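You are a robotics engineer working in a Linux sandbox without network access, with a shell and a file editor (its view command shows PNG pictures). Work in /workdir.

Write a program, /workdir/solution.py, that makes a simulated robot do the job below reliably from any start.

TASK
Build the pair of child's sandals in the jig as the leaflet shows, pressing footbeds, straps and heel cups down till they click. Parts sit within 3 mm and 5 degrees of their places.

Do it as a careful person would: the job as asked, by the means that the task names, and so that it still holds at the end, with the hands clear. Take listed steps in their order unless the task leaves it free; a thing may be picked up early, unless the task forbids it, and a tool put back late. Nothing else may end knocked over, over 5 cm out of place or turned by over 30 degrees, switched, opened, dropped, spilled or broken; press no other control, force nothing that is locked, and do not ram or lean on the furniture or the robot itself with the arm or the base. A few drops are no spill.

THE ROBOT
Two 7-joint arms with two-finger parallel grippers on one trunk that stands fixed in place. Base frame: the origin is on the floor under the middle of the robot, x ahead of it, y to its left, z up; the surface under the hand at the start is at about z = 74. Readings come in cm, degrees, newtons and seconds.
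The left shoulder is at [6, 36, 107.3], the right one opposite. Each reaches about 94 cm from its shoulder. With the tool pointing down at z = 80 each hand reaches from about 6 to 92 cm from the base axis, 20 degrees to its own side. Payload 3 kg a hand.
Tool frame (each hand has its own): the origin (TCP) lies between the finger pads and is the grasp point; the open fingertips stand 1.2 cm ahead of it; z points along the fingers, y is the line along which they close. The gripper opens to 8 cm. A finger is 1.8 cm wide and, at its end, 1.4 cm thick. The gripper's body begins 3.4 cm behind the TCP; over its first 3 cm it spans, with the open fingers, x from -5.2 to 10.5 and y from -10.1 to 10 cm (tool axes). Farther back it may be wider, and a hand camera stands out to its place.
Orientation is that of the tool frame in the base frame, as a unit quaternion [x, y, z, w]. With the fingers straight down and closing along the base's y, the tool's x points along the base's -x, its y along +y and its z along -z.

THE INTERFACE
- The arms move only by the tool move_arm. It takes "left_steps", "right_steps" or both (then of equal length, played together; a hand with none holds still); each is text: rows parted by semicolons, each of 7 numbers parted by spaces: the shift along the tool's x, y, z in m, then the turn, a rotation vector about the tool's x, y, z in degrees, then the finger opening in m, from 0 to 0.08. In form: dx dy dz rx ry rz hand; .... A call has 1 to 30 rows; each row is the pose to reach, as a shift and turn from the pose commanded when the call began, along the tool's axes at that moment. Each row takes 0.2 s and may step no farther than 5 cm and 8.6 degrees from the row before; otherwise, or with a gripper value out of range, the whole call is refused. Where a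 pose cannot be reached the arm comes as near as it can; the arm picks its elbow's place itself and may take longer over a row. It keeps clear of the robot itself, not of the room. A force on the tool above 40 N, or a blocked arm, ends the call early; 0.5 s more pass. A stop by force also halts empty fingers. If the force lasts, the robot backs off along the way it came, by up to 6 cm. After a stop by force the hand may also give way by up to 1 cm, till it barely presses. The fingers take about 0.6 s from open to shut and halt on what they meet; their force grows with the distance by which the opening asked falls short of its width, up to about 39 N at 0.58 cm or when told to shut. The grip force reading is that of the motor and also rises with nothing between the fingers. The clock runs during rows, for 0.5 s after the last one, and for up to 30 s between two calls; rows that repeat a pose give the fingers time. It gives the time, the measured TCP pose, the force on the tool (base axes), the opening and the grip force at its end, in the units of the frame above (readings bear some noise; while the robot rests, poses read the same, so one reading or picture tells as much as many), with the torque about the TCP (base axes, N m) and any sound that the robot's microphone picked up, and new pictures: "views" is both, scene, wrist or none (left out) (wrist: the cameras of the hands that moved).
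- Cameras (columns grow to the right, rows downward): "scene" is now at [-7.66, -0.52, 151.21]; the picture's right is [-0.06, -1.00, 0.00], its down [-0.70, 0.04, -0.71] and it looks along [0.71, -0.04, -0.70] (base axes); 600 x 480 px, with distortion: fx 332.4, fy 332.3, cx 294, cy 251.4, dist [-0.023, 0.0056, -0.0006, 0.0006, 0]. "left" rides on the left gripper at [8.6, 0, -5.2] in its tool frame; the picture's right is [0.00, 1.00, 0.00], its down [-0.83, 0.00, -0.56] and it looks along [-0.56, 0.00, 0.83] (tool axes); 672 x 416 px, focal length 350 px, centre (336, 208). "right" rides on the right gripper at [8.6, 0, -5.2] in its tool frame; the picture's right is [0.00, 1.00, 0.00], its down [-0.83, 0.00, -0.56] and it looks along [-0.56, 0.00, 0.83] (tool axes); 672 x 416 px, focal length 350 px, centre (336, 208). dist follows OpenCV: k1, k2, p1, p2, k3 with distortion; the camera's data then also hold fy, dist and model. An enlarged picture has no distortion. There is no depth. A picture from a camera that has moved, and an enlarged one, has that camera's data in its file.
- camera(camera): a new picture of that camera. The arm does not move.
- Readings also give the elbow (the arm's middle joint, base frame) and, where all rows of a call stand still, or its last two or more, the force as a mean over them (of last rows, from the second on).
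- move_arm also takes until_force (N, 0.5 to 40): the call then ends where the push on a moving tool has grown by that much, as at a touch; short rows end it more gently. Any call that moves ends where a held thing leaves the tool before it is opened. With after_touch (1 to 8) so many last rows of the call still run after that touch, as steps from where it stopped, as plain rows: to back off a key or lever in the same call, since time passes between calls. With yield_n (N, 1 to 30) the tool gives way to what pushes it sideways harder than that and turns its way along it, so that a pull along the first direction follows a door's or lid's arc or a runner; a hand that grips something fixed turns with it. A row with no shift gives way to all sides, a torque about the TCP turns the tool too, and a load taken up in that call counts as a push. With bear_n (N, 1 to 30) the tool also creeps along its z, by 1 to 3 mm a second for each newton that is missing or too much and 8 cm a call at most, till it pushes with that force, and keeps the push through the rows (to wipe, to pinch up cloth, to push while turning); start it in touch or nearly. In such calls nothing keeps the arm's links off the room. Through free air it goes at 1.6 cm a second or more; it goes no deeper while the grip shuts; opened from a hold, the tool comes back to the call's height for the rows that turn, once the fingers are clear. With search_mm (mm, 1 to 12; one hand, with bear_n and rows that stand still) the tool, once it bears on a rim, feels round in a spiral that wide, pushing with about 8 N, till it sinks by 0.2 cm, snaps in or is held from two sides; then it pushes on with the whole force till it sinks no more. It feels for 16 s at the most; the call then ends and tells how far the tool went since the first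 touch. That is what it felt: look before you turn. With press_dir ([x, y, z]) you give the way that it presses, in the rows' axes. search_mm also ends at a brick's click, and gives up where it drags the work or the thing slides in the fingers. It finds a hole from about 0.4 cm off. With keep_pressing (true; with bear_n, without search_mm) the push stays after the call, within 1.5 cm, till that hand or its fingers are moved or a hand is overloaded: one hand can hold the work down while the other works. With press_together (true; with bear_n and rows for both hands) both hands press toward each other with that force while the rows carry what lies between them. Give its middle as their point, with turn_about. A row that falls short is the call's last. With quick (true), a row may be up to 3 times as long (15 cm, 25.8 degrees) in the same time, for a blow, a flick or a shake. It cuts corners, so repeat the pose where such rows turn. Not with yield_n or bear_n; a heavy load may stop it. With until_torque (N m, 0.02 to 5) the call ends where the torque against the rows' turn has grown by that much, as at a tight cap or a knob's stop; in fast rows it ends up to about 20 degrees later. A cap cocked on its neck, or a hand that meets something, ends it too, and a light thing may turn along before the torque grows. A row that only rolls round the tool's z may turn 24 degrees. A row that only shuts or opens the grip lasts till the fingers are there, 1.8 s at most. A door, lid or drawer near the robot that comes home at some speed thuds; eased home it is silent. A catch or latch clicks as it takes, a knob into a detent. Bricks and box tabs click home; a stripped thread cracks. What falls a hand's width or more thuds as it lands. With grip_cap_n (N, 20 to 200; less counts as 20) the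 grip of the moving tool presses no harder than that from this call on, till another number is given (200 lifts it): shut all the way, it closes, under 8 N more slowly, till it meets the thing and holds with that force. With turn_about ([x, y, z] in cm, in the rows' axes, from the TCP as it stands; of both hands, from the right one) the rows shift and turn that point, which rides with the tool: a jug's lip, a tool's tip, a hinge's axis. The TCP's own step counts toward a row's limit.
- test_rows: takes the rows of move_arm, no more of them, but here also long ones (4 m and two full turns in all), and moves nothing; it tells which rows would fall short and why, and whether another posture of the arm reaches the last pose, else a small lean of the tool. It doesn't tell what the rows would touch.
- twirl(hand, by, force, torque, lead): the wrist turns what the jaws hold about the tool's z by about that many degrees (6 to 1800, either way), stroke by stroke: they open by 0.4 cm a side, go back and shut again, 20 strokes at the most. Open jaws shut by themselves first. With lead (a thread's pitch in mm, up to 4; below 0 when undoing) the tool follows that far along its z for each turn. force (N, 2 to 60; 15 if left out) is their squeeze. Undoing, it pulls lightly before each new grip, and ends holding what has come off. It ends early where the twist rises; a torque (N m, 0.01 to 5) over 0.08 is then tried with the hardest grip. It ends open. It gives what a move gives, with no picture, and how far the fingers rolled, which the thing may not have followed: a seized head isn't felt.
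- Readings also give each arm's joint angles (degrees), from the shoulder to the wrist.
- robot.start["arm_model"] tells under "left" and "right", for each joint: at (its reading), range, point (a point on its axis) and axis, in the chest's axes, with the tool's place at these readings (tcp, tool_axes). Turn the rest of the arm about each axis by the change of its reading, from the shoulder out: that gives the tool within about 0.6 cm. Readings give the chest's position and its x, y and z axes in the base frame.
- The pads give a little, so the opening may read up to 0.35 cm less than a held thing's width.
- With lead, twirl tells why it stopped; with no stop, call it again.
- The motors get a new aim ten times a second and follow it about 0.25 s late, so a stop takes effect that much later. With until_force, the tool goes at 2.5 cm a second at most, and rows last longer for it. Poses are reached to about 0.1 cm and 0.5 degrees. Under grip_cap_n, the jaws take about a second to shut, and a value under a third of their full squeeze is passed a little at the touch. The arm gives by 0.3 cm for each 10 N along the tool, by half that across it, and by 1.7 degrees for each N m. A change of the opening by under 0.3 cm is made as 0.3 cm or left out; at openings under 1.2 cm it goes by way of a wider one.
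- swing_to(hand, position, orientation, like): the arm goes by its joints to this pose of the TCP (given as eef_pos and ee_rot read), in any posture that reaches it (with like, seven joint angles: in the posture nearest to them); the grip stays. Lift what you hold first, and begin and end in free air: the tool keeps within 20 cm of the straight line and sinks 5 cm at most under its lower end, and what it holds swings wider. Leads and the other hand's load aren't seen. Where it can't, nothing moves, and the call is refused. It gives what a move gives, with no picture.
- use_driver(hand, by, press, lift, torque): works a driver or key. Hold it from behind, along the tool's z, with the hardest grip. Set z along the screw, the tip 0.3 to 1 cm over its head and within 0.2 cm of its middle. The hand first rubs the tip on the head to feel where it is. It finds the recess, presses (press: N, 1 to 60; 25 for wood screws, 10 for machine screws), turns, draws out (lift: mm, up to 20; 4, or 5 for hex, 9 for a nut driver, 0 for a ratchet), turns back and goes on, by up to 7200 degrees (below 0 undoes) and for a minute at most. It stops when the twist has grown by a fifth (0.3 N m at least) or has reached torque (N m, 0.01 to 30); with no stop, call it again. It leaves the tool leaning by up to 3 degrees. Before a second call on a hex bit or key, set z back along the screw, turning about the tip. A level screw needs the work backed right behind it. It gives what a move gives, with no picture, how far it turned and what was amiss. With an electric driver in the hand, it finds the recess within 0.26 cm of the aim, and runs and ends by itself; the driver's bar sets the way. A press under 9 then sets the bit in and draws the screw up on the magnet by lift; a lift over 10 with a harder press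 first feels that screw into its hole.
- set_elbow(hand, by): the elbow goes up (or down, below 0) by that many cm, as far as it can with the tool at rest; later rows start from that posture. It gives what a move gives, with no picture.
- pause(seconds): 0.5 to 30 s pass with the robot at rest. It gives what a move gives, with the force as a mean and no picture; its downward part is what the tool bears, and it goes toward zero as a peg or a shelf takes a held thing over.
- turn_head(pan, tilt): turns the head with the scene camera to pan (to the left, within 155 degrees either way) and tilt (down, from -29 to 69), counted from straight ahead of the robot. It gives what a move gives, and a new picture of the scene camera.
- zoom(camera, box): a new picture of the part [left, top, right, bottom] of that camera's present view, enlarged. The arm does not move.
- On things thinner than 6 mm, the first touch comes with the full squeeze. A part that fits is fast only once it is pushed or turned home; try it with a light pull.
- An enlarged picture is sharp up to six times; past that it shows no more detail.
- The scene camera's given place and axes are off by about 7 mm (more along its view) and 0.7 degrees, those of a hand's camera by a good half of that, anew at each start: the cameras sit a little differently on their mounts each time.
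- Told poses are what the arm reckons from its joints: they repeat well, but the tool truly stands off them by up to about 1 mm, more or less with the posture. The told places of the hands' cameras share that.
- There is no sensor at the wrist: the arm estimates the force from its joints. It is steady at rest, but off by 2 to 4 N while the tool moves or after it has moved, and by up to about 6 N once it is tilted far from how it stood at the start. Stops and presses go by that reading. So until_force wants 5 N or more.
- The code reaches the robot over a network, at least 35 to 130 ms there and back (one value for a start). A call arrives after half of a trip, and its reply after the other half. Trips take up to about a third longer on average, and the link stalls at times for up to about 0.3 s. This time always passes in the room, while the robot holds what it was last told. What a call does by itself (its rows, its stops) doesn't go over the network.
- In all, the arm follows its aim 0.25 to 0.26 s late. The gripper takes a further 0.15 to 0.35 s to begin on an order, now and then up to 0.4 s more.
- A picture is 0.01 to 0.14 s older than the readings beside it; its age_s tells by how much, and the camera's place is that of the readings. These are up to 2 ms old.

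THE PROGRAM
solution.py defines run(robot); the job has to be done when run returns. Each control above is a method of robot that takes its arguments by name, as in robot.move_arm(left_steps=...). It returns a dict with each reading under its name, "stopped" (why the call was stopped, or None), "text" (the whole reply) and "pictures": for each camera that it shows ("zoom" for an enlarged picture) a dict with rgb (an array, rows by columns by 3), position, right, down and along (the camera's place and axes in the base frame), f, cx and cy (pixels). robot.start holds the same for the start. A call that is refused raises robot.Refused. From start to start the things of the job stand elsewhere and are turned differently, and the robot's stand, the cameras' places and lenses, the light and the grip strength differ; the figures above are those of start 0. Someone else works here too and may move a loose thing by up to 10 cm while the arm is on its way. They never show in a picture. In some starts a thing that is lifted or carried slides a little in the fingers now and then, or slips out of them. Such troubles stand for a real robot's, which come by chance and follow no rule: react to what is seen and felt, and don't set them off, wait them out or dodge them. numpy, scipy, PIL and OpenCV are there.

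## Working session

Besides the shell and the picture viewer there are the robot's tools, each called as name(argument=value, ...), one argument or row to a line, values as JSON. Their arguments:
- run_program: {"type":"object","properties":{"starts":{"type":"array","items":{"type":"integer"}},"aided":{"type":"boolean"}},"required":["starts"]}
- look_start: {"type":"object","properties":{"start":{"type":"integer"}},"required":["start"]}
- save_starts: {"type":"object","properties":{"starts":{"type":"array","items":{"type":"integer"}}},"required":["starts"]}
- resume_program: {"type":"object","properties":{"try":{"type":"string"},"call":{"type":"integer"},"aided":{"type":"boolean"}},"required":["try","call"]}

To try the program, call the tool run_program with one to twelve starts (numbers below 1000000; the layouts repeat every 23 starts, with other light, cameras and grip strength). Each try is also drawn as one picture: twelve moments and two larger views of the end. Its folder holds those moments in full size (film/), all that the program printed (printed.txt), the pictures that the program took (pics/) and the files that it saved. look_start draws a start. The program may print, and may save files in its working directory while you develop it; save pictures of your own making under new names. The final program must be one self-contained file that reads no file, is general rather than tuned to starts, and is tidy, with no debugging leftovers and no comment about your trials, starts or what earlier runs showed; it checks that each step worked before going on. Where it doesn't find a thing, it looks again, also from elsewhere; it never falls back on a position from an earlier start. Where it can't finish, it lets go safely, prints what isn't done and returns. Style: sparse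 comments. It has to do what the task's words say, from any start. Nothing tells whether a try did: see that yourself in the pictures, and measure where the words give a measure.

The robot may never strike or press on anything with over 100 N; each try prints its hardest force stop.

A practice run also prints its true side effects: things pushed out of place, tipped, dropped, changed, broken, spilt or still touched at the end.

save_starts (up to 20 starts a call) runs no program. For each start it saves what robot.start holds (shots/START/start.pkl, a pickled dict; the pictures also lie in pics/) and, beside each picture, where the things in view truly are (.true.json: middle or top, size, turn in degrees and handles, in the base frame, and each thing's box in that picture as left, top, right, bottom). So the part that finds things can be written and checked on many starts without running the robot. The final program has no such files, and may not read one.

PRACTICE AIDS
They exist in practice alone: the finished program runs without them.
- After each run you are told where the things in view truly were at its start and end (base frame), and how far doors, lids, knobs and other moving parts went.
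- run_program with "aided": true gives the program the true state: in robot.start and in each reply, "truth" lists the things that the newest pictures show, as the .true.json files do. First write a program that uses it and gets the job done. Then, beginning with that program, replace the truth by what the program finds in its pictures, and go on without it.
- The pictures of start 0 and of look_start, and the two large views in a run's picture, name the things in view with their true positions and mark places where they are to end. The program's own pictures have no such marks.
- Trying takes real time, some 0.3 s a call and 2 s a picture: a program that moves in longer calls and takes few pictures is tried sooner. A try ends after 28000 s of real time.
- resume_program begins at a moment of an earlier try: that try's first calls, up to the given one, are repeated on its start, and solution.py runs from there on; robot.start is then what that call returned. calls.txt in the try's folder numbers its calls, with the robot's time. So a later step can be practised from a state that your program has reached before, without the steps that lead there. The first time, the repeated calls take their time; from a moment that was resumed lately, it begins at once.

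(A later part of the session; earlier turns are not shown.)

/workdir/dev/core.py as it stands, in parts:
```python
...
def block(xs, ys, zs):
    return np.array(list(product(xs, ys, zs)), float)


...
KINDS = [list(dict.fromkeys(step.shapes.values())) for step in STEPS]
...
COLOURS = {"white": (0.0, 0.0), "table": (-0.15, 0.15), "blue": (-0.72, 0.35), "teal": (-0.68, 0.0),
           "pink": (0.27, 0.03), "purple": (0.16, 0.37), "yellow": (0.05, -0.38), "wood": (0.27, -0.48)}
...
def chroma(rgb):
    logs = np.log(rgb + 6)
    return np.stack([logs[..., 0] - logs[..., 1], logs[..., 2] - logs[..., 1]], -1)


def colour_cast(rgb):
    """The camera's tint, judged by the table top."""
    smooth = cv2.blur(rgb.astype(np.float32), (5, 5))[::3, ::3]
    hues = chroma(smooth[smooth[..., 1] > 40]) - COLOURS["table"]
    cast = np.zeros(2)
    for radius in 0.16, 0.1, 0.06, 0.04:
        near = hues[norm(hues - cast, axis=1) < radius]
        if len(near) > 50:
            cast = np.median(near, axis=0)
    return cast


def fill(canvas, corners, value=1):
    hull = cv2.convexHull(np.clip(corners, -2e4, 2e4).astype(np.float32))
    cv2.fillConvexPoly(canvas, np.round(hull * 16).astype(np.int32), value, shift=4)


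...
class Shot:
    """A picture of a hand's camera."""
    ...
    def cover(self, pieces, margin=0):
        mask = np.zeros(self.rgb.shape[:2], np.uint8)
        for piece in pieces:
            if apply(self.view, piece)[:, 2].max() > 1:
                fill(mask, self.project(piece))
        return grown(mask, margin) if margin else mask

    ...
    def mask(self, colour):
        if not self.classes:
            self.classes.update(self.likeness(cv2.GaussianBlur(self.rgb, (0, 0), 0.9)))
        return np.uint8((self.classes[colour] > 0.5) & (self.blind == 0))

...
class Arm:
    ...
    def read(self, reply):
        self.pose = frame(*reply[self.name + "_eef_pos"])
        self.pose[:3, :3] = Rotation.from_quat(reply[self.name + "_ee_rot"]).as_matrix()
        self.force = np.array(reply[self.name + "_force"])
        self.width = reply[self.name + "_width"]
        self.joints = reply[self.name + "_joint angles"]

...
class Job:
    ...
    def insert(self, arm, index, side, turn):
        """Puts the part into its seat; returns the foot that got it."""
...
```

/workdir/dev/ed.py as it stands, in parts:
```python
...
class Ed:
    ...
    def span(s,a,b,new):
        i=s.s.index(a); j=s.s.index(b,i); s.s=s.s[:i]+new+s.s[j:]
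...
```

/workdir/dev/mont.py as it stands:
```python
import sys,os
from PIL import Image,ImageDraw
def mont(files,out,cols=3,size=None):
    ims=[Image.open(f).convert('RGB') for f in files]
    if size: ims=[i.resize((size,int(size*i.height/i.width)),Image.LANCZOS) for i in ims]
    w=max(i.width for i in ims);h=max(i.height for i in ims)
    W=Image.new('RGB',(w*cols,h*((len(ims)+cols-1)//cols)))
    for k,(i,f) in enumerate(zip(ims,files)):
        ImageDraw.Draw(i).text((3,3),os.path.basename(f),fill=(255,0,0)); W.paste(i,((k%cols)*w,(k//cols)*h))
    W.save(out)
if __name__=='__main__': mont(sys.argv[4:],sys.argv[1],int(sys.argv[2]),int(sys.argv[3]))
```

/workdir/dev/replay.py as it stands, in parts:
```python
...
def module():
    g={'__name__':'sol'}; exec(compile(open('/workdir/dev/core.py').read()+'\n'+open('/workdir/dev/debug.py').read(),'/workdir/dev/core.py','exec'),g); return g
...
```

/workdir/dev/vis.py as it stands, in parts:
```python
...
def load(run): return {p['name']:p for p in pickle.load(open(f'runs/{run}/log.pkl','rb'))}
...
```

```bash
cd /workdir; head -50 runs/041_start66/log.txt; ls runs/041_start66/pics | head -40; cat dev/show.py; cat dev/replay.py
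```

```text
jig [74.19, -3.0, 75.68, -0.05, 0.17, 1.08] 0.97
leaflet 528.0 [89.15, 8.65, 74.0, 0.0, 0.0, -2.92] [98.79, 8.16, 74.0]
calibrated right 6 [-0.06, -0.51, 0.61, -0.14, 0.26, -0.32, 74.21, -2.82, 74.91, 1.5] 0.71
  view [73.75, -3.23, 74.89, -0.09, 0.32, 1.43] 0.78
calibrated left 6 [0.39, -0.4, -0.07, 0.23, 0.08, 0.01, 74.18, -2.81, 74.73, 1.53] 0.96
leaflet 475.0 [88.22, 7.0, 74.02, 0.0, 0.0, -2.47] [97.86, 6.58, 74.02]
EXAMINED left footbed [66.52, -19.08, 74.52] 3 left footbed [66.8, -19.07, 74.11, -0.21, -0.2, 8.24] 0.99 82
   . heel pad [78.46, 34.57, 74.82] 1.69 0.9
   . right footbed [66.58, -31.09, 74.62] -5.49 0.9
   . toe strap [82.72, 27.7, 75.8] 6.23 0.64
   . toe strap [82.65, 18.06, 75.8] 167.09 0.82
   . instep strap [78.23, -17.05, 76.4] 9.76 0.86
   . instep strap [83.81, -22.03, 76.4] 152.91 0.77
   . heel cup [68.2, -40.88, 75.72] 25.85 0.91
   . heel cup [77.39, -44.82, 75.72] -31.59 0.83
   . left footbed [66.78, -19.04, 74.62] 8.24 0.99
EXAMINED left outsole [87.55, -16.46, 75.52] 0 94
EXAMINED left outsole [63.95, 12.81, 75.01] 0 108
EXAMINED left outsole [70.21, 26.19, 75.01] 0 115
EXAMINED left outsole [62.6, 12.83, 75.52] 0 123
EXAMINED left outsole [77.53, -31.22, 75.52] 0 140
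EXAMINED left outsole [63.96, 12.67, 75.01] 0 151
EXAMINED left outsole [70.18, 25.96, 75.01] 0 158
EXAMINED left outsole [59.69, 3.48, 75.52] 1 167
TROUBLE the left outsole was not found 170
EXAMINED left outsole [87.98, -16.9, 75.52] 0 186
EXAMINED left outsole [63.95, 12.81, 75.01] 0 200
EXAMINED left outsole [70.2, 26.18, 75.01] 0 207
EXAMINED left outsole [62.57, 12.83, 75.52] 0 215
EXAMINED left outsole [77.28, -31.01, 75.52] 0 233
EXAMINED left outsole [58.21, 4.32, 75.01] 1 245
EXAMINED left outsole [70.25, 26.14, 75.01] 0 253
EXAMINED left outsole [59.82, 3.58, 75.52] 1 262
EXAMINED left outsole [62.18, -10.99, 75.52] 0 274
TROUBLE the left outsole was not found 274
EXAMINED left outsole [88.19, -17.19, 75.52] 0 291
EXAMINED left outsole [70.2, 26.14, 75.01] 0 306
EXAMINED left outsole [58.22, 4.45, 75.01] 1 315
EXAMINED left outsole [62.58, 12.81, 75.52] 0 322
EXAMINED left outsole [48.85, -56.77, 75.52] 0 338
SWING left [37.9, 9.3, -41.6, 127.4, 9.0, 45.9, -9.6] [59.95, 38.99, 95.97, -179.66, 0.11, -180.0] 340
  swung [4.0, 7.1, -7.3, 127.4, 1.4, 45.5, -4.2] [60.0, 39.03, 95.99, -179.89, 0.11, -180.0]
SWING right [39.3, 9.4, -42.9, 127.4, 8.7, 45.8, -9.2] [59.95, -38.95, 96.02, -179.77, 0.23, 179.89] 345
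  swung [3.9, 7.1, -7.2, 127.3, 1.5, 45.8, -4.3] [59.93, -38.99, 96.03, 179.77, -0.11, -180.0]
EXAMINED left outsole [77.34, -30.91, 75.52] 0 354
EXAMINED left outsole [63.98, 12.68, 75.01] 0 365
EXAMINED left outsole [70.2, 25.97, 75.01] 0 372
EXAMINED left outsole [59.59, 3.72, 75.52] 1 380
EXAMINED left outsole [81.6, -32.88, 75.52] 0 391
TROUBLE the left outsole was not found 391
000_left.json
000_left.png
000_right.json
000_right.png
000_scene.json
000_scene.png
003_right.json
003_right.png
006_zoom.json
006_zoom.png
008_zoom.json
008_zoom.png
010_zoom.json
010_zoom.png
013_zoom.json
013_zoom.png
016_zoom.json
016_zoom.png
018_zoom.json
018_zoom.png
022_zoom.json
022_zoom.png
025_zoom.json
025_zoom.png
027_zoom.json
027_zoom.png
030_zoom.json
030_zoom.png
032_zoom.json
032_zoom.png
035_zoom.json
035_zoom.png
040_left.json
040_left.png
047_right.json
047_right.png
050_right.json
050_right.png
054_left.json
054_left.png
"""show.py cols width RUN n n n [RUN n n] : montage of overlays (n) or raw pictures (rN) -> /tmp/m.png"""
import sys,os,pickle; sys.path.insert(0,'/workdir/dev')
from mont import mont
import cv2
files=[];log=None
if os.path.exists('/tmp/m.png'): os.remove('/tmp/m.png')
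for a in sys.argv[3:]:
    if '_' in a: run=a;log=None;continue
    f='/workdir/runs/%s/dbg/%03d.jpg'%(run,int(a.lstrip('r')))
    if a[0]=='r':
        log=log or pickle.load(open(f'/workdir/runs/{run}/rec.pkl','rb'))
        ps=list(log[int(a[1:])][2]['pictures'].values())
        f='/tmp/%s_%s.png'%(run[9:],a)
        if ps: cv2.imwrite(f,cv2.imdecode(ps[0]['rgb'],1)[...,::-1])
    if os.path.exists(f): files.append(f)
    else: print('no',f)
mont(files,'/tmp/m.png',int(sys.argv[1]),int(sys.argv[2]))
"""replay.py RUN : runs the current core.py against a recorded run (as long as the calls match)"""
import sys,os,pickle,cv2
os.environ['REPLAY']='1'
def module():
    g={'__name__':'sol'}; exec(compile(open('/workdir/dev/core.py').read()+'\n'+open('/workdir/dev/debug.py').read(),'/workdir/dev/core.py','exec'),g); return g
def record(run):
    log=pickle.load(open(f'/workdir/runs/{run}/rec.pkl','rb'))
    for _,_,r in log:
        for p in r['pictures'].values(): p['rgb']=cv2.imdecode(p['rgb'],1)
    return log
class End(BaseException): pass
class Fake:
    class Refused(Exception): pass
    def __init__(s,log,stop=10**9): s.log=log; s.i=0; s.start=log[0][2]; s.stop=stop
    def __getattr__(s,name):
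        def call(**k):
            s.i+=1
            if s.i>=min(len(s.log),s.stop) or s.log[s.i][0]!=name: raise End('diverged/ended at %d: %s'%(s.i,name))
            return s.log[s.i][2]
        return call
if __name__=='__main__':
    g=module(); f=Fake(record(sys.argv[1]),int(sys.argv[2]) if len(sys.argv)>2 else 10**9)
    os.system('rm -rf /tmp/rp; mkdir -p /tmp/rp'); os.chdir('/tmp/rp')
    try: g['run'](f)
    except End as e: print(e)
```

```bash
cd /workdir && ls runs/041_start66/dbg | head -40 | tr '\n' ' '; python3 dev/show.py 2 672 041_start66 r40 r47 r50 r54 r104 r111 
```

```text
003.jpg 005.jpg 007.jpg 009.jpg 011.jpg 013.jpg 015.jpg 018.jpg 020.jpg 022.jpg 024.jpg 026.jpg 028.jpg 032.jpg 037.jpg 040.jpg 043.jpg 047.jpg 050.jpg 053.jpg 057.jpg 060.jpg 064.jpg 067.jpg 069.jpg 073.jpg 077.jpg 080.jpg 082.jpg 085.jpg 097.jpg 099.jpg 125.jpg 128.jpg 131.jpg 142.jpg 177.jpg 188.jpg 190.jpg 217.jpg no /tmp/66_r54.png
no /tmp/66_r104.png
no /tmp/66_r111.png
```

View /tmp/m.png

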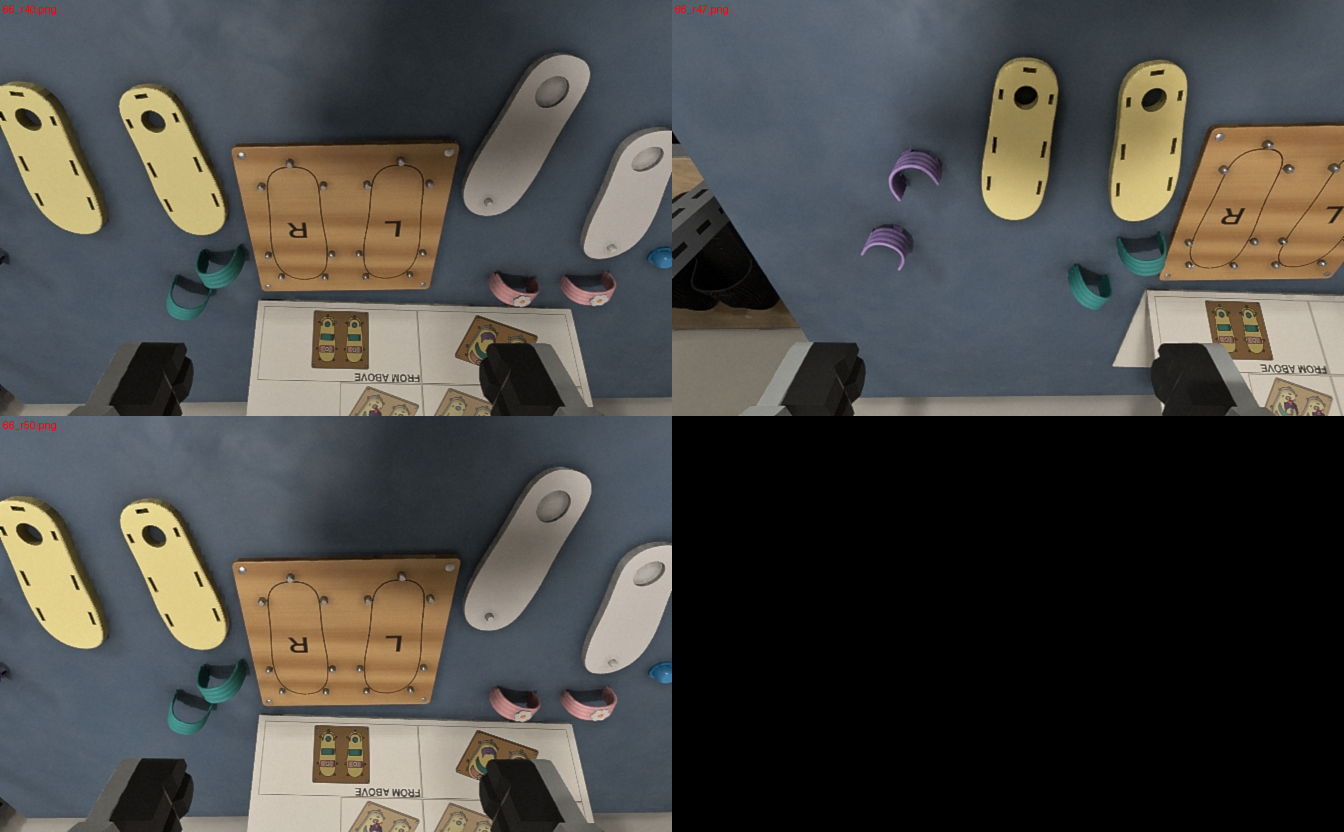

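```bash
cd /workdir && cat > /tmp/c66.py <<'E'
import sys,types; sys.path.insert(0,'/workdir/dev')
import replay,numpy as np,cv2
g=replay.module(); globals().update({k:v for k,v in g.items() if not k.startswith('__')})
import pickle
log=pickle.load(open('/workdir/runs/041_start66/rec.pkl','rb'))[:120]
for _,_,r in log:
    for p in r['pictures'].values(): p['rgb']=cv2.imdecode(p['rgb'],1)
rb=types.SimpleNamespace(start=log[0][2],Refused=KeyError)
job=Job(rb)
for a in job.arms: print(a.name,a.cast)
PAL={"white":(255,255,255),"table":(60,60,90),"blue":(0,100,255),"teal":(0,160,140),"pink":(255,130,170),"purple":(160,60,220),"yellow":(255,255,0),"wood":(170,100,30)}
tiles=[]
for n,cam in ((0,'left'),(0,'right'),(32,'left'),(40,'right')):
    p=log[n][2]['pictures'][cam]; arm=job.arms[cam=='right']
    s=Shot(p,arm); s.blind[:]=0
    print(n,cam,colour_cast(p['rgb']))
    m=np.zeros_like(p['rgb'])
    for k,c in PAL.items(): m[s.mask(k)>0]=c
    tiles.append(np.hstack([p['rgb'],m]))
cv2.imwrite('/tmp/m.png',np.vstack(tiles)[...,::-1])
E
python3 /tmp/c66.py
```

```text
left [0. 0.]
right [ 0.03393784 -0.04103913]
0 left [0. 0.]
0 right [ 0.03393784 -0.04103913]
32 left [ 0.0685071  -0.07330456]
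40 right [ 0.03829994 -0.04685678]
```

View /tmp/m.png

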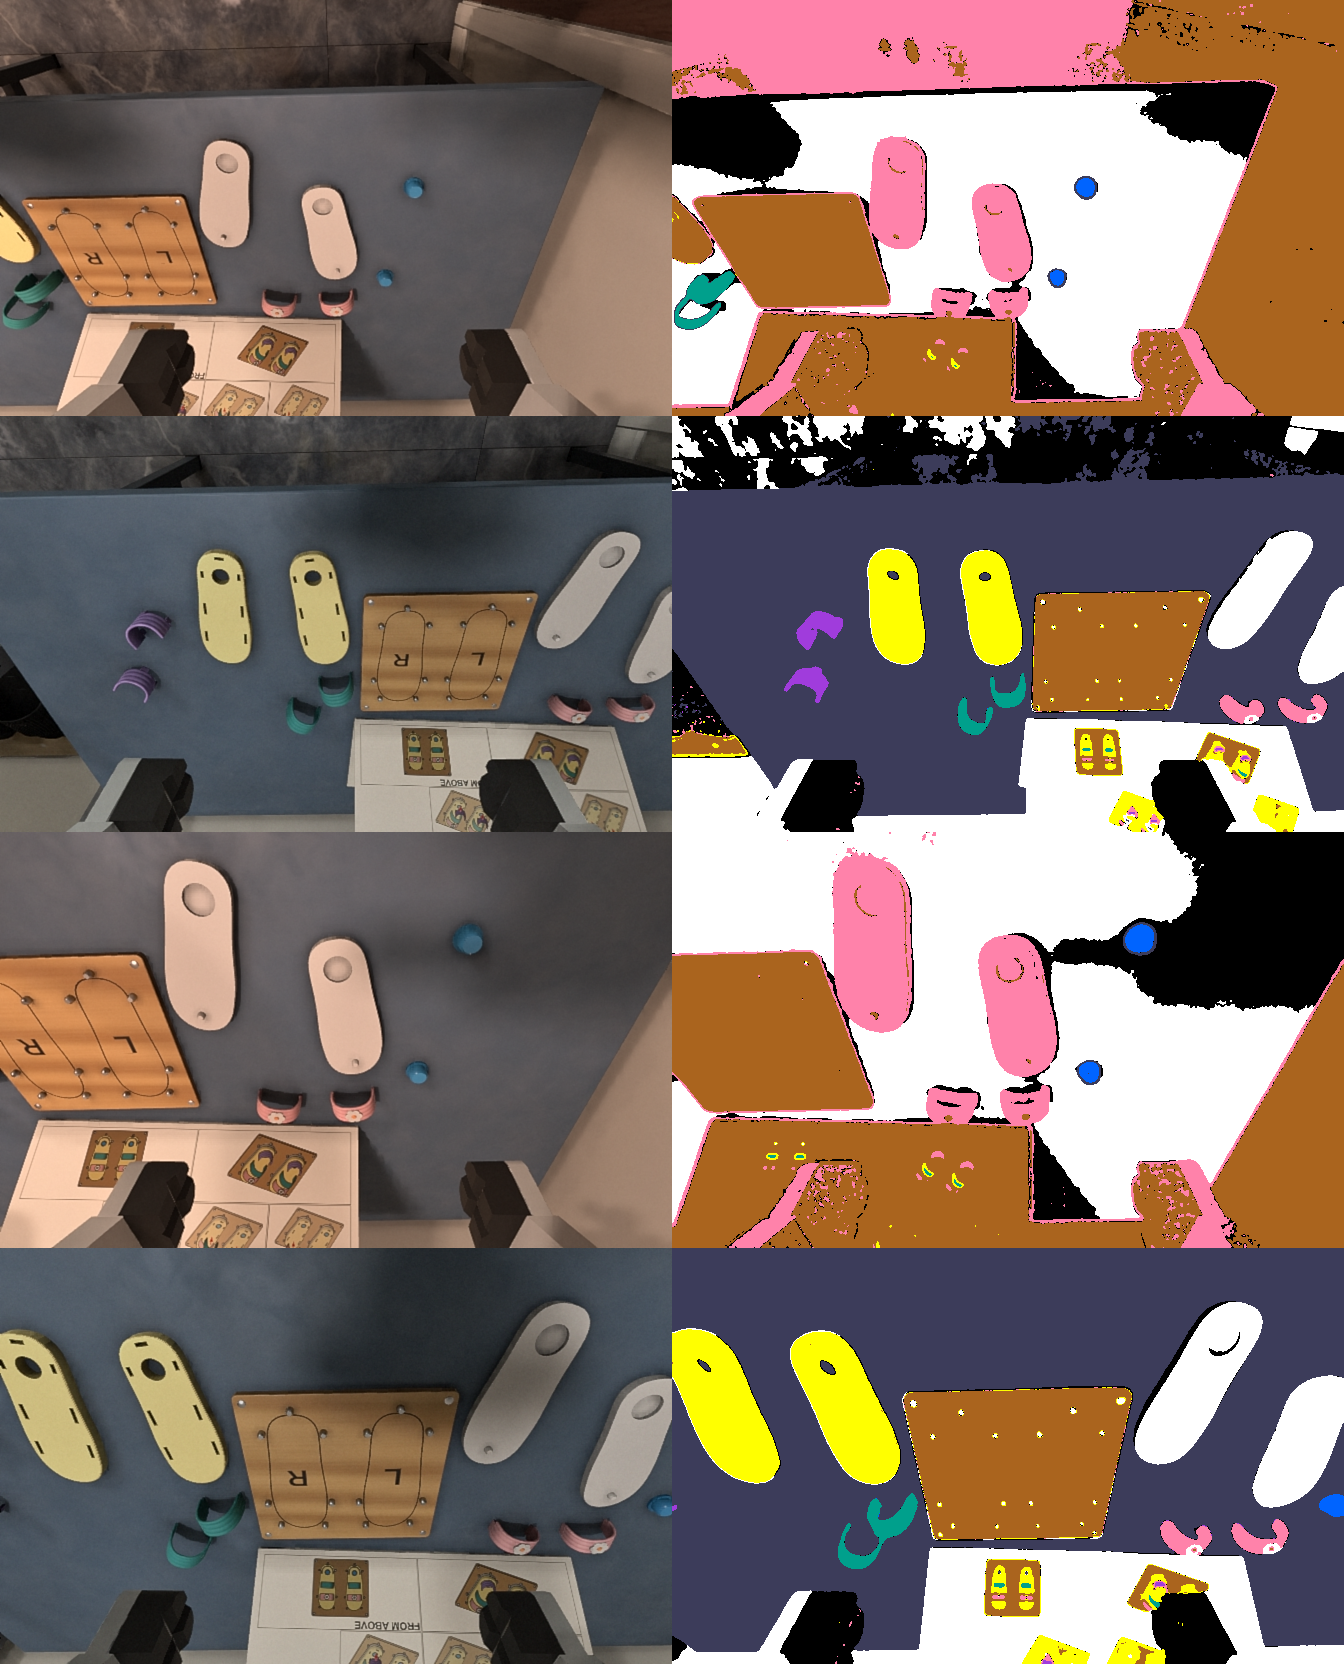

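save_starts(
  starts=[500,501,502,503,504,505,506,507,508,509,510,511,512,513,514,515,516,517,518,519],
)

```text
shots/500: start.pkl, pics/000_scene.true.json, pics/000_right.true.json, pics/000_left.true.json
shots/501: start.pkl, pics/000_scene.true.json, pics/000_right.true.json, pics/000_left.true.json
shots/502: start.pkl, pics/000_scene.true.json, pics/000_right.true.json, pics/000_left.true.json
shots/503: start.pkl, pics/000_scene.true.json, pics/000_right.true.json, pics/000_left.true.json
shots/504: start.pkl, pics/000_scene.true.json, pics/000_right.true.json, pics/000_left.true.json
shots/505: start.pkl, pics/000_scene.true.json, pics/000_right.true.json, pics/000_left.true.json
shots/506: start.pkl, pics/000_scene.true.json, pics/000_right.true.json, pics/000_left.true.json
shots/507: start.pkl, pics/000_scene.true.json, pics/000_right.true.json, pics/000_left.true.json
shots/508: start.pkl, pics/000_scene.true.json, pics/000_right.true.json, pics/000_left.true.json
shots/509: start.pkl, pics/000_scene.true.json, pics/000_right.true.json, pics/000_left.true.json
shots/510: start.pkl, pics/000_scene.true.json, pics/000_right.true.json, pics/000_left.true.json
shots/511: start.pkl, pics/000_scene.true.json, pics/000_right.true.json, pics/000_left.true.json
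shots/512: start.pkl, pics/000_scene.true.json, pics/000_right.true.json, pics/000_left.true.json
shots/513: start.pkl, pics/000_scene.true.json, pics/000_right.true.json, pics/000_left.true.json
shots/514: start.pkl, pics/000_scene.true.json, pics/000_right.true.json, pics/000_left.true.json
shots/515: start.pkl, pics/000_scene.true.json, pics/000_right.true.json, pics/000_left.true.json
shots/516: start.pkl, pics/000_scene.true.json, pics/000_right.true.json, pics/000_left.true.json
shots/517: start.pkl, pics/000_scene.true.json, pics/000_right.true.json, pics/000_left.true.json
shots/518: start.pkl, pics/000_scene.true.json, pics/000_right.true.json, pics/000_left.true.json
shots/519: start.pkl, pics/000_scene.true.json, pics/000_right.true.json, pics/000_left.true.json
```

```bash
cd /workdir; ls dev; df -h . | tail -1
```

```text
boardfit.py
build.py
colors.py
core.py
core_v1.py
core_v2.py
core_v3.py
core_v4.py
core_v5.py
core_v6.py
core_v7.py
core_v8.py
core_v9.py
debug.py
drops.py
ed.py
elbow.py
elbows.py
inject.py
jig.pkl
jigfit.py
margins.py
mont.py
q.pkl
replay.py
resume.py
searches.py
shapefit.py
show.py
snap.pkl
snap.py
snap41b.pkl
snap42.pkl
t_detect.py
t_plan.py
t_side.py
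t_snap.py
tr.py
vis.py
x_audit.py
x_cup.py
x_snap.py
x_step.py
x_wipe.py
xlib.py
/dev/vda        252G  9.7G   72G  12% /
```

save_starts(
  starts=[520,521,522,523,524,525,526,527,528,529,530,531,532,533,534,535,536,537,538,539],
)

```text
shots/520: start.pkl, pics/000_scene.true.json, pics/000_right.true.json, pics/000_left.true.json
shots/521: start.pkl, pics/000_scene.true.json, pics/000_right.true.json, pics/000_left.true.json
shots/522: start.pkl, pics/000_scene.true.json, pics/000_right.true.json, pics/000_left.true.json
shots/523: start.pkl, pics/000_scene.true.json, pics/000_right.true.json, pics/000_left.true.json
shots/524: start.pkl, pics/000_scene.true.json, pics/000_right.true.json, pics/000_left.true.json
shots/525: start.pkl, pics/000_scene.true.json, pics/000_right.true.json, pics/000_left.true.json
shots/526: start.pkl, pics/000_scene.true.json, pics/000_right.true.json, pics/000_left.true.json
shots/527: start.pkl, pics/000_scene.true.json, pics/000_right.true.json, pics/000_left.true.json
shots/528: start.pkl, pics/000_scene.true.json, pics/000_right.true.json, pics/000_left.true.json
shots/529: start.pkl, pics/000_scene.true.json, pics/000_right.true.json, pics/000_left.true.json
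shots/530: start.pkl, pics/000_scene.true.json, pics/000_right.true.json, pics/000_left.true.json
shots/531: start.pkl, pics/000_scene.true.json, pics/000_right.true.json, pics/000_left.true.json
shots/532: start.pkl, pics/000_scene.true.json, pics/000_right.true.json, pics/000_left.true.json
shots/533: start.pkl, pics/000_scene.true.json, pics/000_right.true.json, pics/000_left.true.json
shots/534: start.pkl, pics/000_scene.true.json, pics/000_right.true.json, pics/000_left.true.json
shots/535: start.pkl, pics/000_scene.true.json, pics/000_right.true.json, pics/000_left.true.json
shots/536: start.pkl, pics/000_scene.true.json, pics/000_right.true.json, pics/000_left.true.json
shots/537: start.pkl, pics/000_scene.true.json, pics/000_right.true.json, pics/000_left.true.json
shots/538: start.pkl, pics/000_scene.true.json, pics/000_right.true.json, pics/000_left.true.json
shots/539: start.pkl, pics/000_scene.true.json, pics/000_right.true.json, pics/000_left.true.json
```

save_starts(
  starts=[540,541,542,543,544,545,546,547,548,549,550,551,552,553,554,555,556,557,558,559],
)

```text
shots/540: start.pkl, pics/000_scene.true.json, pics/000_right.true.json, pics/000_left.true.json
shots/541: start.pkl, pics/000_scene.true.json, pics/000_right.true.json, pics/000_left.true.json
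shots/542: start.pkl, pics/000_scene.true.json, pics/000_right.true.json, pics/000_left.true.json
shots/543: start.pkl, pics/000_scene.true.json, pics/000_right.true.json, pics/000_left.true.json
shots/544: start.pkl, pics/000_scene.true.json, pics/000_right.true.json, pics/000_left.true.json
shots/545: start.pkl, pics/000_scene.true.json, pics/000_right.true.json, pics/000_left.true.json
shots/546: start.pkl, pics/000_scene.true.json, pics/000_right.true.json, pics/000_left.true.json
shots/547: start.pkl, pics/000_scene.true.json, pics/000_right.true.json, pics/000_left.true.json
shots/548: start.pkl, pics/000_scene.true.json, pics/000_right.true.json, pics/000_left.true.json
shots/549: start.pkl, pics/000_scene.true.json, pics/000_right.true.json, pics/000_left.true.json
shots/550: start.pkl, pics/000_scene.true.json, pics/000_right.true.json, pics/000_left.true.json
shots/551: start.pkl, pics/000_scene.true.json, pics/000_right.true.json, pics/000_left.true.json
shots/552: start.pkl, pics/000_scene.true.json, pics/000_right.true.json, pics/000_left.true.json
shots/553: start.pkl, pics/000_scene.true.json, pics/000_right.true.json, pics/000_left.true.json
shots/554: start.pkl, pics/000_scene.true.json, pics/000_right.true.json, pics/000_left.true.json
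shots/555: start.pkl, pics/000_scene.true.json, pics/000_right.true.json, pics/000_left.true.json
shots/556: start.pkl, pics/000_scene.true.json, pics/000_right.true.json, pics/000_left.true.json
shots/557: start.pkl, pics/000_scene.true.json, pics/000_right.true.json, pics/000_left.true.json
shots/558: start.pkl, pics/000_scene.true.json, pics/000_right.true.json, pics/000_left.true.json
shots/559: start.pkl, pics/000_scene.true.json, pics/000_right.true.json, pics/000_left.true.json
```

save_starts(
  starts=[560,561,562,563,564,565,566,567,568,569,570,571,572,573,574,575,576,577,578,579],
)

```text
shots/560: start.pkl, pics/000_scene.true.json, pics/000_right.true.json, pics/000_left.true.json
shots/561: start.pkl, pics/000_scene.true.json, pics/000_right.true.json, pics/000_left.true.json
shots/562: start.pkl, pics/000_scene.true.json, pics/000_right.true.json, pics/000_left.true.json
shots/563: start.pkl, pics/000_scene.true.json, pics/000_right.true.json, pics/000_left.true.json
shots/564: start.pkl, pics/000_scene.true.json, pics/000_right.true.json, pics/000_left.true.json
shots/565: start.pkl, pics/000_scene.true.json, pics/000_right.true.json, pics/000_left.true.json
shots/566: start.pkl, pics/000_scene.true.json, pics/000_right.true.json, pics/000_left.true.json
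shots/567: start.pkl, pics/000_scene.true.json, pics/000_right.true.json, pics/000_left.true.json
shots/568: start.pkl, pics/000_scene.true.json, pics/000_right.true.json, pics/000_left.true.json
shots/569: start.pkl, pics/000_scene.true.json, pics/000_right.true.json, pics/000_left.true.json
shots/570: start.pkl, pics/000_scene.true.json, pics/000_right.true.json, pics/000_left.true.json
shots/571: start.pkl, pics/000_scene.true.json, pics/000_right.true.json, pics/000_left.true.json
shots/572: start.pkl, pics/000_scene.true.json, pics/000_right.true.json, pics/000_left.true.json
shots/573: start.pkl, pics/000_scene.true.json, pics/000_right.true.json, pics/000_left.true.json
shots/574: start.pkl, pics/000_scene.true.json, pics/000_right.true.json, pics/000_left.true.json
shots/575: start.pkl, pics/000_scene.true.json, pics/000_right.true.json, pics/000_left.true.json
shots/576: start.pkl, pics/000_scene.true.json, pics/000_right.true.json, pics/000_left.true.json
shots/577: start.pkl, pics/000_scene.true.json, pics/000_right.true.json, pics/000_left.true.json
shots/578: start.pkl, pics/000_scene.true.json, pics/000_right.true.json, pics/000_left.true.json
shots/579: start.pkl, pics/000_scene.true.json, pics/000_right.true.json, pics/000_left.true.json
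```

save_starts(
  starts=[580,581,582,583,584,585,586,587,588,589,590,591,592,593,594,595,596,597,598,599],
)

```text
shots/580: start.pkl, pics/000_scene.true.json, pics/000_right.true.json, pics/000_left.true.json
shots/581: start.pkl, pics/000_scene.true.json, pics/000_right.true.json, pics/000_left.true.json
shots/582: start.pkl, pics/000_scene.true.json, pics/000_right.true.json, pics/000_left.true.json
shots/583: start.pkl, pics/000_scene.true.json, pics/000_right.true.json, pics/000_left.true.json
shots/584: start.pkl, pics/000_scene.true.json, pics/000_right.true.json, pics/000_left.true.json
shots/585: start.pkl, pics/000_scene.true.json, pics/000_right.true.json, pics/000_left.true.json
shots/586: start.pkl, pics/000_scene.true.json, pics/000_right.true.json, pics/000_left.true.json
shots/587: start.pkl, pics/000_scene.true.json, pics/000_right.true.json, pics/000_left.true.json
shots/588: start.pkl, pics/000_scene.true.json, pics/000_right.true.json, pics/000_left.true.json
shots/589: start.pkl, pics/000_scene.true.json, pics/000_right.true.json, pics/000_left.true.json
shots/590: start.pkl, pics/000_scene.true.json, pics/000_right.true.json, pics/000_left.true.json
shots/591: start.pkl, pics/000_scene.true.json, pics/000_right.true.json, pics/000_left.true.json
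shots/592: start.pkl, pics/000_scene.true.json, pics/000_right.true.json, pics/000_left.true.json
shots/593: start.pkl, pics/000_scene.true.json, pics/000_right.true.json, pics/000_left.true.json
shots/594: start.pkl, pics/000_scene.true.json, pics/000_right.true.json, pics/000_left.true.json
shots/595: start.pkl, pics/000_scene.true.json, pics/000_right.true.json, pics/000_left.true.json
shots/596: start.pkl, pics/000_scene.true.json, pics/000_right.true.json, pics/000_left.true.json
shots/597: start.pkl, pics/000_scene.true.json, pics/000_right.true.json, pics/000_left.true.json
shots/598: start.pkl, pics/000_scene.true.json, pics/000_right.true.json, pics/000_left.true.json
shots/599: start.pkl, pics/000_scene.true.json, pics/000_right.true.json, pics/000_left.true.json
```

save_starts(
  starts=[600,601,602,603,604,605,606,607,608,609,610,611,612,613,614,615,616,617,618,619],
)

```text
shots/600: start.pkl, pics/000_scene.true.json, pics/000_right.true.json, pics/000_left.true.json
shots/601: start.pkl, pics/000_scene.true.json, pics/000_right.true.json, pics/000_left.true.json
shots/602: start.pkl, pics/000_scene.true.json, pics/000_right.true.json, pics/000_left.true.json
shots/603: start.pkl, pics/000_scene.true.json, pics/000_right.true.json, pics/000_left.true.json
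shots/604: start.pkl, pics/000_scene.true.json, pics/000_right.true.json, pics/000_left.true.json
shots/605: start.pkl, pics/000_scene.true.json, pics/000_right.true.json, pics/000_left.true.json
shots/606: start.pkl, pics/000_scene.true.json, pics/000_right.true.json, pics/000_left.true.json
shots/607: start.pkl, pics/000_scene.true.json, pics/000_right.true.json, pics/000_left.true.json
shots/608: start.pkl, pics/000_scene.true.json, pics/000_right.true.json, pics/000_left.true.json
shots/609: start.pkl, pics/000_scene.true.json, pics/000_right.true.json, pics/000_left.true.json
shots/610: start.pkl, pics/000_scene.true.json, pics/000_right.true.json, pics/000_left.true.json
shots/611: start.pkl, pics/000_scene.true.json, pics/000_right.true.json, pics/000_left.true.json
shots/612: start.pkl, pics/000_scene.true.json, pics/000_right.true.json, pics/000_left.true.json
shots/613: start.pkl, pics/000_scene.true.json, pics/000_right.true.json, pics/000_left.true.json
shots/614: start.pkl, pics/000_scene.true.json, pics/000_right.true.json, pics/000_left.true.json
shots/615: start.pkl, pics/000_scene.true.json, pics/000_right.true.json, pics/000_left.true.json
shots/616: start.pkl, pics/000_scene.true.json, pics/000_right.true.json, pics/000_left.true.json
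shots/617: start.pkl, pics/000_scene.true.json, pics/000_right.true.json, pics/000_left.true.json
shots/618: start.pkl, pics/000_scene.true.json, pics/000_right.true.json, pics/000_left.true.json
shots/619: start.pkl, pics/000_scene.true.json, pics/000_right.true.json, pics/000_left.true.json
```

```bash
cd /workdir && cat dev/t_detect.py; cat dev/mont.py; cat dev/debug.py
```

```text
import sys,os,pickle,json,time,types; sys.path.insert(0,'/workdir/dev')
import numpy as np,replay
g=replay.module(); os.system('rm -rf /tmp/rp; mkdir -p /tmp/rp'); os.chdir('/tmp/rp')
names=['outsole','pad','footbed','toe','instep','cup']
for s in map(int,sys.argv[1:]):
    st=pickle.load(open(f'/workdir/shots/{s}/start.pkl','rb'));rb=types.SimpleNamespace(start=st)
    for side,h in((1,'left'),(-1,'right')):
        g['_n'][0]=s*2+(side<0);arm=g['Arm'](rb,side);shot=g['Shot'](st['pictures'][h],arm)
        tr=[o for o in json.load(open(f'/workdir/shots/{s}/pics/000_{h}.true.json'))['things'] if 'box' in o and 'size' in o];t0=time.time();out=[]
        for n,k in zip(names,g['KINDS']):
            T=[o for o in tr if n in o['name']];D=shot.detect(k,74.)
            for t in D:
                o=min(T,key=lambda o:np.linalg.norm(t.middle-o['centre']),default=None)
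                if o is None or np.linalg.norm(t.middle-o['centre'])>2: out.append('FALSE %s %s %.2f'%(n,t.middle.round(),t.quality));continue
                T.remove(o);dy=(g['heading'](t.pose)-o['yaw']-90+90*(len(t.shape.turns)==2)+180*(len(t.shape.turns)!=2))%(180 if len(t.shape.turns)==2 else 360)-(90 if len(t.shape.turns)==2 else 180)
                if t.quality<(0.8 if t.shape.flat else 0.6) or (abs(dy)>5 and n!='pad') or ('foot' in o['name'] and t.shape.name.split()[0] not in o['name']): out.append('%s %.2f'%(n[:3],t.quality)+(' YAW%d'%dy if abs(dy)>5 and n!='pad' else '')+(' FOOT' if 'foot' in o['name'] and t.shape.name.split()[0] not in o['name'] else ''))
            out+=['MISS %s %s'%(n,o['box']) for o in T if o['box'][3]<318 and min(o['box'])>2 and o['box'][2]<670]
        print(s,h,'%.1fs'%(time.time()-t0),arm.cast.round(2),'; '.join(out))
import sys,os
from PIL import Image,ImageDraw
def mont(files,out,cols=3,size=None):
    ims=[Image.open(f).convert('RGB') for f in files]
    if size: ims=[i.resize((size,int(size*i.height/i.width)),Image.LANCZOS) for i in ims]
    w=max(i.width for i in ims);h=max(i.height for i in ims)
    W=Image.new('RGB',(w*cols,h*((len(ims)+cols-1)//cols)))
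    for k,(i,f) in enumerate(zip(ims,files)):
        ImageDraw.Draw(i).text((3,3),os.path.basename(f),fill=(255,0,0)); W.paste(i,((k%cols)*w,(k//cols)*h))
    W.save(out)
if __name__=='__main__': mont(sys.argv[4:],sys.argv[1],int(sys.argv[2]),int(sys.argv[3]))
import os,sys,pickle,time,traceback
LOG=sys.stdout if os.environ.get('REPLAY') else open('log.txt','w')
_n=[0]; CAP=1200
OVER=os.environ.get('OVER','1')=='1'
QUIET=False
def dbg(*a):
    if QUIET: return
    print(*[np.round(x,2).tolist() if isinstance(x,np.ndarray) else round(float(x),2) if isinstance(x,(float,np.floating)) else x for x in a],flush=True,file=LOG)
    if LOG is not sys.stdout and str(a[0]).strip().startswith(('DRAG','RESEAT','DROP','WIPE','SWING','swung')): print(*[np.round(x,1).tolist() if isinstance(x,np.ndarray) else round(float(x),2) if isinstance(x,(float,np.floating)) else str(x).replace('hand was stopped: stopped in','')[:70] for x in a])
def pp(T): return np.r_[T[:3,3],Rotation.from_matrix(T[:3,:3]).as_euler('xyz',degrees=True)]
def overlay(shot,shape,uv,good,quality):
    if not OVER or QUIET: return
    shot=shot._root
    if not hasattr(shot,'_im'): shot._im=shot.rgb.astype('u1').copy(); shot._k=0
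    for p,g in zip(uv,good): cv2.circle(shot._im,tuple(int(v) for v in np.round(p*8)),6,(0,255,0) if g else (255,0,0),-1,cv2.LINE_AA,3)
    shot._k+=1
    cv2.putText(shot._im,'%s %.2f'%(shape.name,quality),(4,14+14*shot._k),0,.45,(255,255,0),1,cv2.LINE_AA)
    os.makedirs('dbg',exist_ok=True); cv2.imwrite('dbg/%03d.jpg'%shot._id,shot._im[...,::-1],[1,88])
def overlays(shots,shape,parts,good):
    k=0
    for shot,p in zip(shots,parts):
        if len(p): overlay(shot,shape,shot._uv,good[k:k+len(p)],good.mean())
        k+=len(p)
_init=Shot.__init__
def _i(s,*a,**k): _init(s,*a,**k); s._id=_n[0]; s._root=s
Shot.__init__=_i
class Rec:
    def __init__(s,r): s._r=r; s.start=r.start; s.Refused=r.Refused; s.log=[('start',{},s._slim(r.start))]
    def _slim(s,r):
        r=dict(r); r['pictures']={k:{**p,'rgb':cv2.imencode('.png',p['rgb'])[1]} for k,p in r.get('pictures',{}).items()}; return r
    def __getattr__(s,name):
        def call(**k):
            if _n[0]>=CAP: raise SystemExit('call cap')
            r=getattr(s._r,name)(**k); _n[0]+=1; s.log.append((name,k,s._slim(r)))
            extra=[l for l in r['text'].split('\n') if name=='move_arm' and not l.startswith(('left','right','chest','head','clock','stops so'))]
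            if extra: dbg('     [%d]'%_n[0],' | '.join(extra).replace('the force on the tool changed by as much as was asked; the commanded pose now lies on the row\'s line, as far along as the tool got','force')[:200])
            return r
        return call
_run=run
def run(robot):
    rec=Rec(robot); t=time.process_time()
    try: _run(rec)
    finally:
        if OVER and not os.environ.get('REPLAY'): pickle.dump(rec.log,open('rec.pkl','wb'))
        print('cpu %.0f calls %d'%(time.process_time()-t,_n[0]))
```

```bash
cd /workdir && cat > /tmp/p.py <<'E'
import sys; sys.path.insert(0,'/workdir/dev')
from ed import Ed
e=Ed()
e.span('def colour_cast(rgb):','def fill(canvas','')
print(open('/workdir/dev/ed.py').read())
E
cat dev/ed.py; cat > dev/t_colour.py <<'E'
"""per camera: table hue, brightness, and each material's hue relative to the table"""
import sys,os,pickle,json,types,glob; sys.path.insert(0,'/workdir/dev')
import numpy as np,replay,cv2
os.environ['OVER']='0'
g=replay.module(); globals().update({k:v for k,v in g.items() if not k.startswith('__')})
names=['outsole','pad','footbed','toe','instep','cup']
rows=[]
for d in sorted(glob.glob('/workdir/shots/*'),key=lambda d:int(d.split('/')[-1])):
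    s=int(d.split('/')[-1])
    st=pickle.load(open(d+'/start.pkl','rb'));rb=types.SimpleNamespace(start=st)
    for side,h in((1,'left'),(-1,'right')):
        arm=Arm(rb,side);shot=Shot(st['pictures'][h],arm)
        sm=cv2.blur(shot.rgb,(5,5))
        area=(shot.cover([block((55,85),(-40,40),(74,))])>0)&(shot.blind==0)
        hues=chroma(sm[area]); m=np.median(hues,0)
        for r in .16,.1,.06,.04: m=np.median(hues[norm(hues-m,axis=1)<r],0)
        near=norm(hues-m,axis=1)<.06
        noise=np.median(abs(shot.rgb-sm)[area][near][:,1])*1.48
        row=dict(s=s,h=h,cast=m-COLOURS['table'],old=arm.cast,share=near.mean(),lum=np.median(sm[area][near][:,1]),noise=noise)
        for o in json.load(open(f'{d}/pics/000_{h}.true.json'))['things']:
            for i,n in enumerate(names):
                if n in o['name'] and 'box' in o and o['box'][3]<318 and min(o['box'])>2 and o['box'][2]<670:
                    l,t,r,b=map(int,o['box']); px=cv2.GaussianBlur(shot.rgb,(0,0),.9)[t:b+1,l:r+1].reshape(-1,3); hu=chroma(px)-row['cast']
                    pure=np.array(COLOURS[KINDS[i][0].colour]); k=norm(hu-pure,axis=1)<norm(hu-COLOURS['table'],axis=1)*.8
                    k&=norm(hu-pure,axis=1)<norm(hu-COLOURS['wood'],axis=1)
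                    if k.sum()>20: row[n]=np.r_[np.median(hu[k],0),np.median(px[k],0)]
        rows.append(row)
pickle.dump(rows,open('/tmp/col.pkl','wb'))
np.set_printoptions(precision=2,suppress=True,linewidth=150)
C=np.array([r['cast'] for r in rows]); print('cast',C.mean(0),C.std(0),C.min(0),C.max(0))
print('old differs',[(r['s'],r['h'],r['cast'].round(2),r['old'].round(2)) for r in rows if norm(r['cast']-r['old'])>.02])
for k in 'share','lum','noise': print(k,np.percentile([r[k] for r in rows],[0,1,10,50,90,99,100]))
for n in names:
    A=np.array([r[n] for r in rows if n in r]); print(n,len(A),'min',A.min(0),'med',np.median(A,0),'max',A.max(0))
E
python3 dev/t_colour.py
```

```text
P='/workdir/dev/core.py'
class Ed:
    def __init__(s): s.s=open(P).read()
    def __call__(s,a,b,n=1):
        assert s.s.count(a)>=1,a
        assert n==0 or s.s.count(a)==n,(a,s.s.count(a))
        s.s=s.s.replace(a,b)
    def span(s,a,b,new):
        i=s.s.index(a); j=s.s.index(b,i); s.s=s.s[:i]+new+s.s[j:]
    def save(s): open(P,'w').write(s.s)
cast [ 0.02 -0.03] [0.04 0.04] [-0.11 -0.22] [0.21 0.08]
old differs [(13, 'right', array([ 0.21, -0.22]), array([ 0.04, -0.06])), (520, 'right', array([ 0.18, -0.2 ]), array([ 0.02, -0.04])), (528, 'right', array([-0.02,  0.03]), array([ 0.13, -0.09]))]
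share [0.08 0.48 0.53 0.59 0.68 0.72 0.75]
lum [ 66.12  68.9   77.76  91.88 110.62 130.91 197.68]
noise [0.65 0.71 0.83 1.36 2.19 2.49 2.55]
outsole 217 min [ -0.03  -0.02 116.55 114.87 110.92] med [  0.01  -0.   196.41 191.4  184.94] max [  0.02   0.02 253.89 253.91 253.87]
pad 166 min [-0.83  0.3  29.05 66.71 94.56] med [ -0.68   0.32  46.32  96.26 131.84] max [ -0.64   0.46  79.83 156.48 214.18]
footbed 139 min [ -0.11  -0.39 134.58 119.75  74.19] med [  0.04  -0.32 230.28 216.34 151.91] max [  0.08  -0.16 254.57 254.54 206.25]
toe 178 min [ 0.13  0.02 53.14 38.32 39.11] med [  0.24   0.04 147.6  113.71 114.97] max [  0.28   0.2  200.55 156.27 159.22]
instep 97 min [-0.88  0.01 23.1  46.65 44.51] med [ -0.69   0.02  54.86 110.34 109.54] max [ -0.58   0.19  80.88 159.95 169.81]
cup 136 min [-0.03  0.32 44.72 36.19 53.32] med [ 0.13  0.38 76.85 65.09 94.51] max [  0.16   0.56 119.04 102.7  156.15]
```

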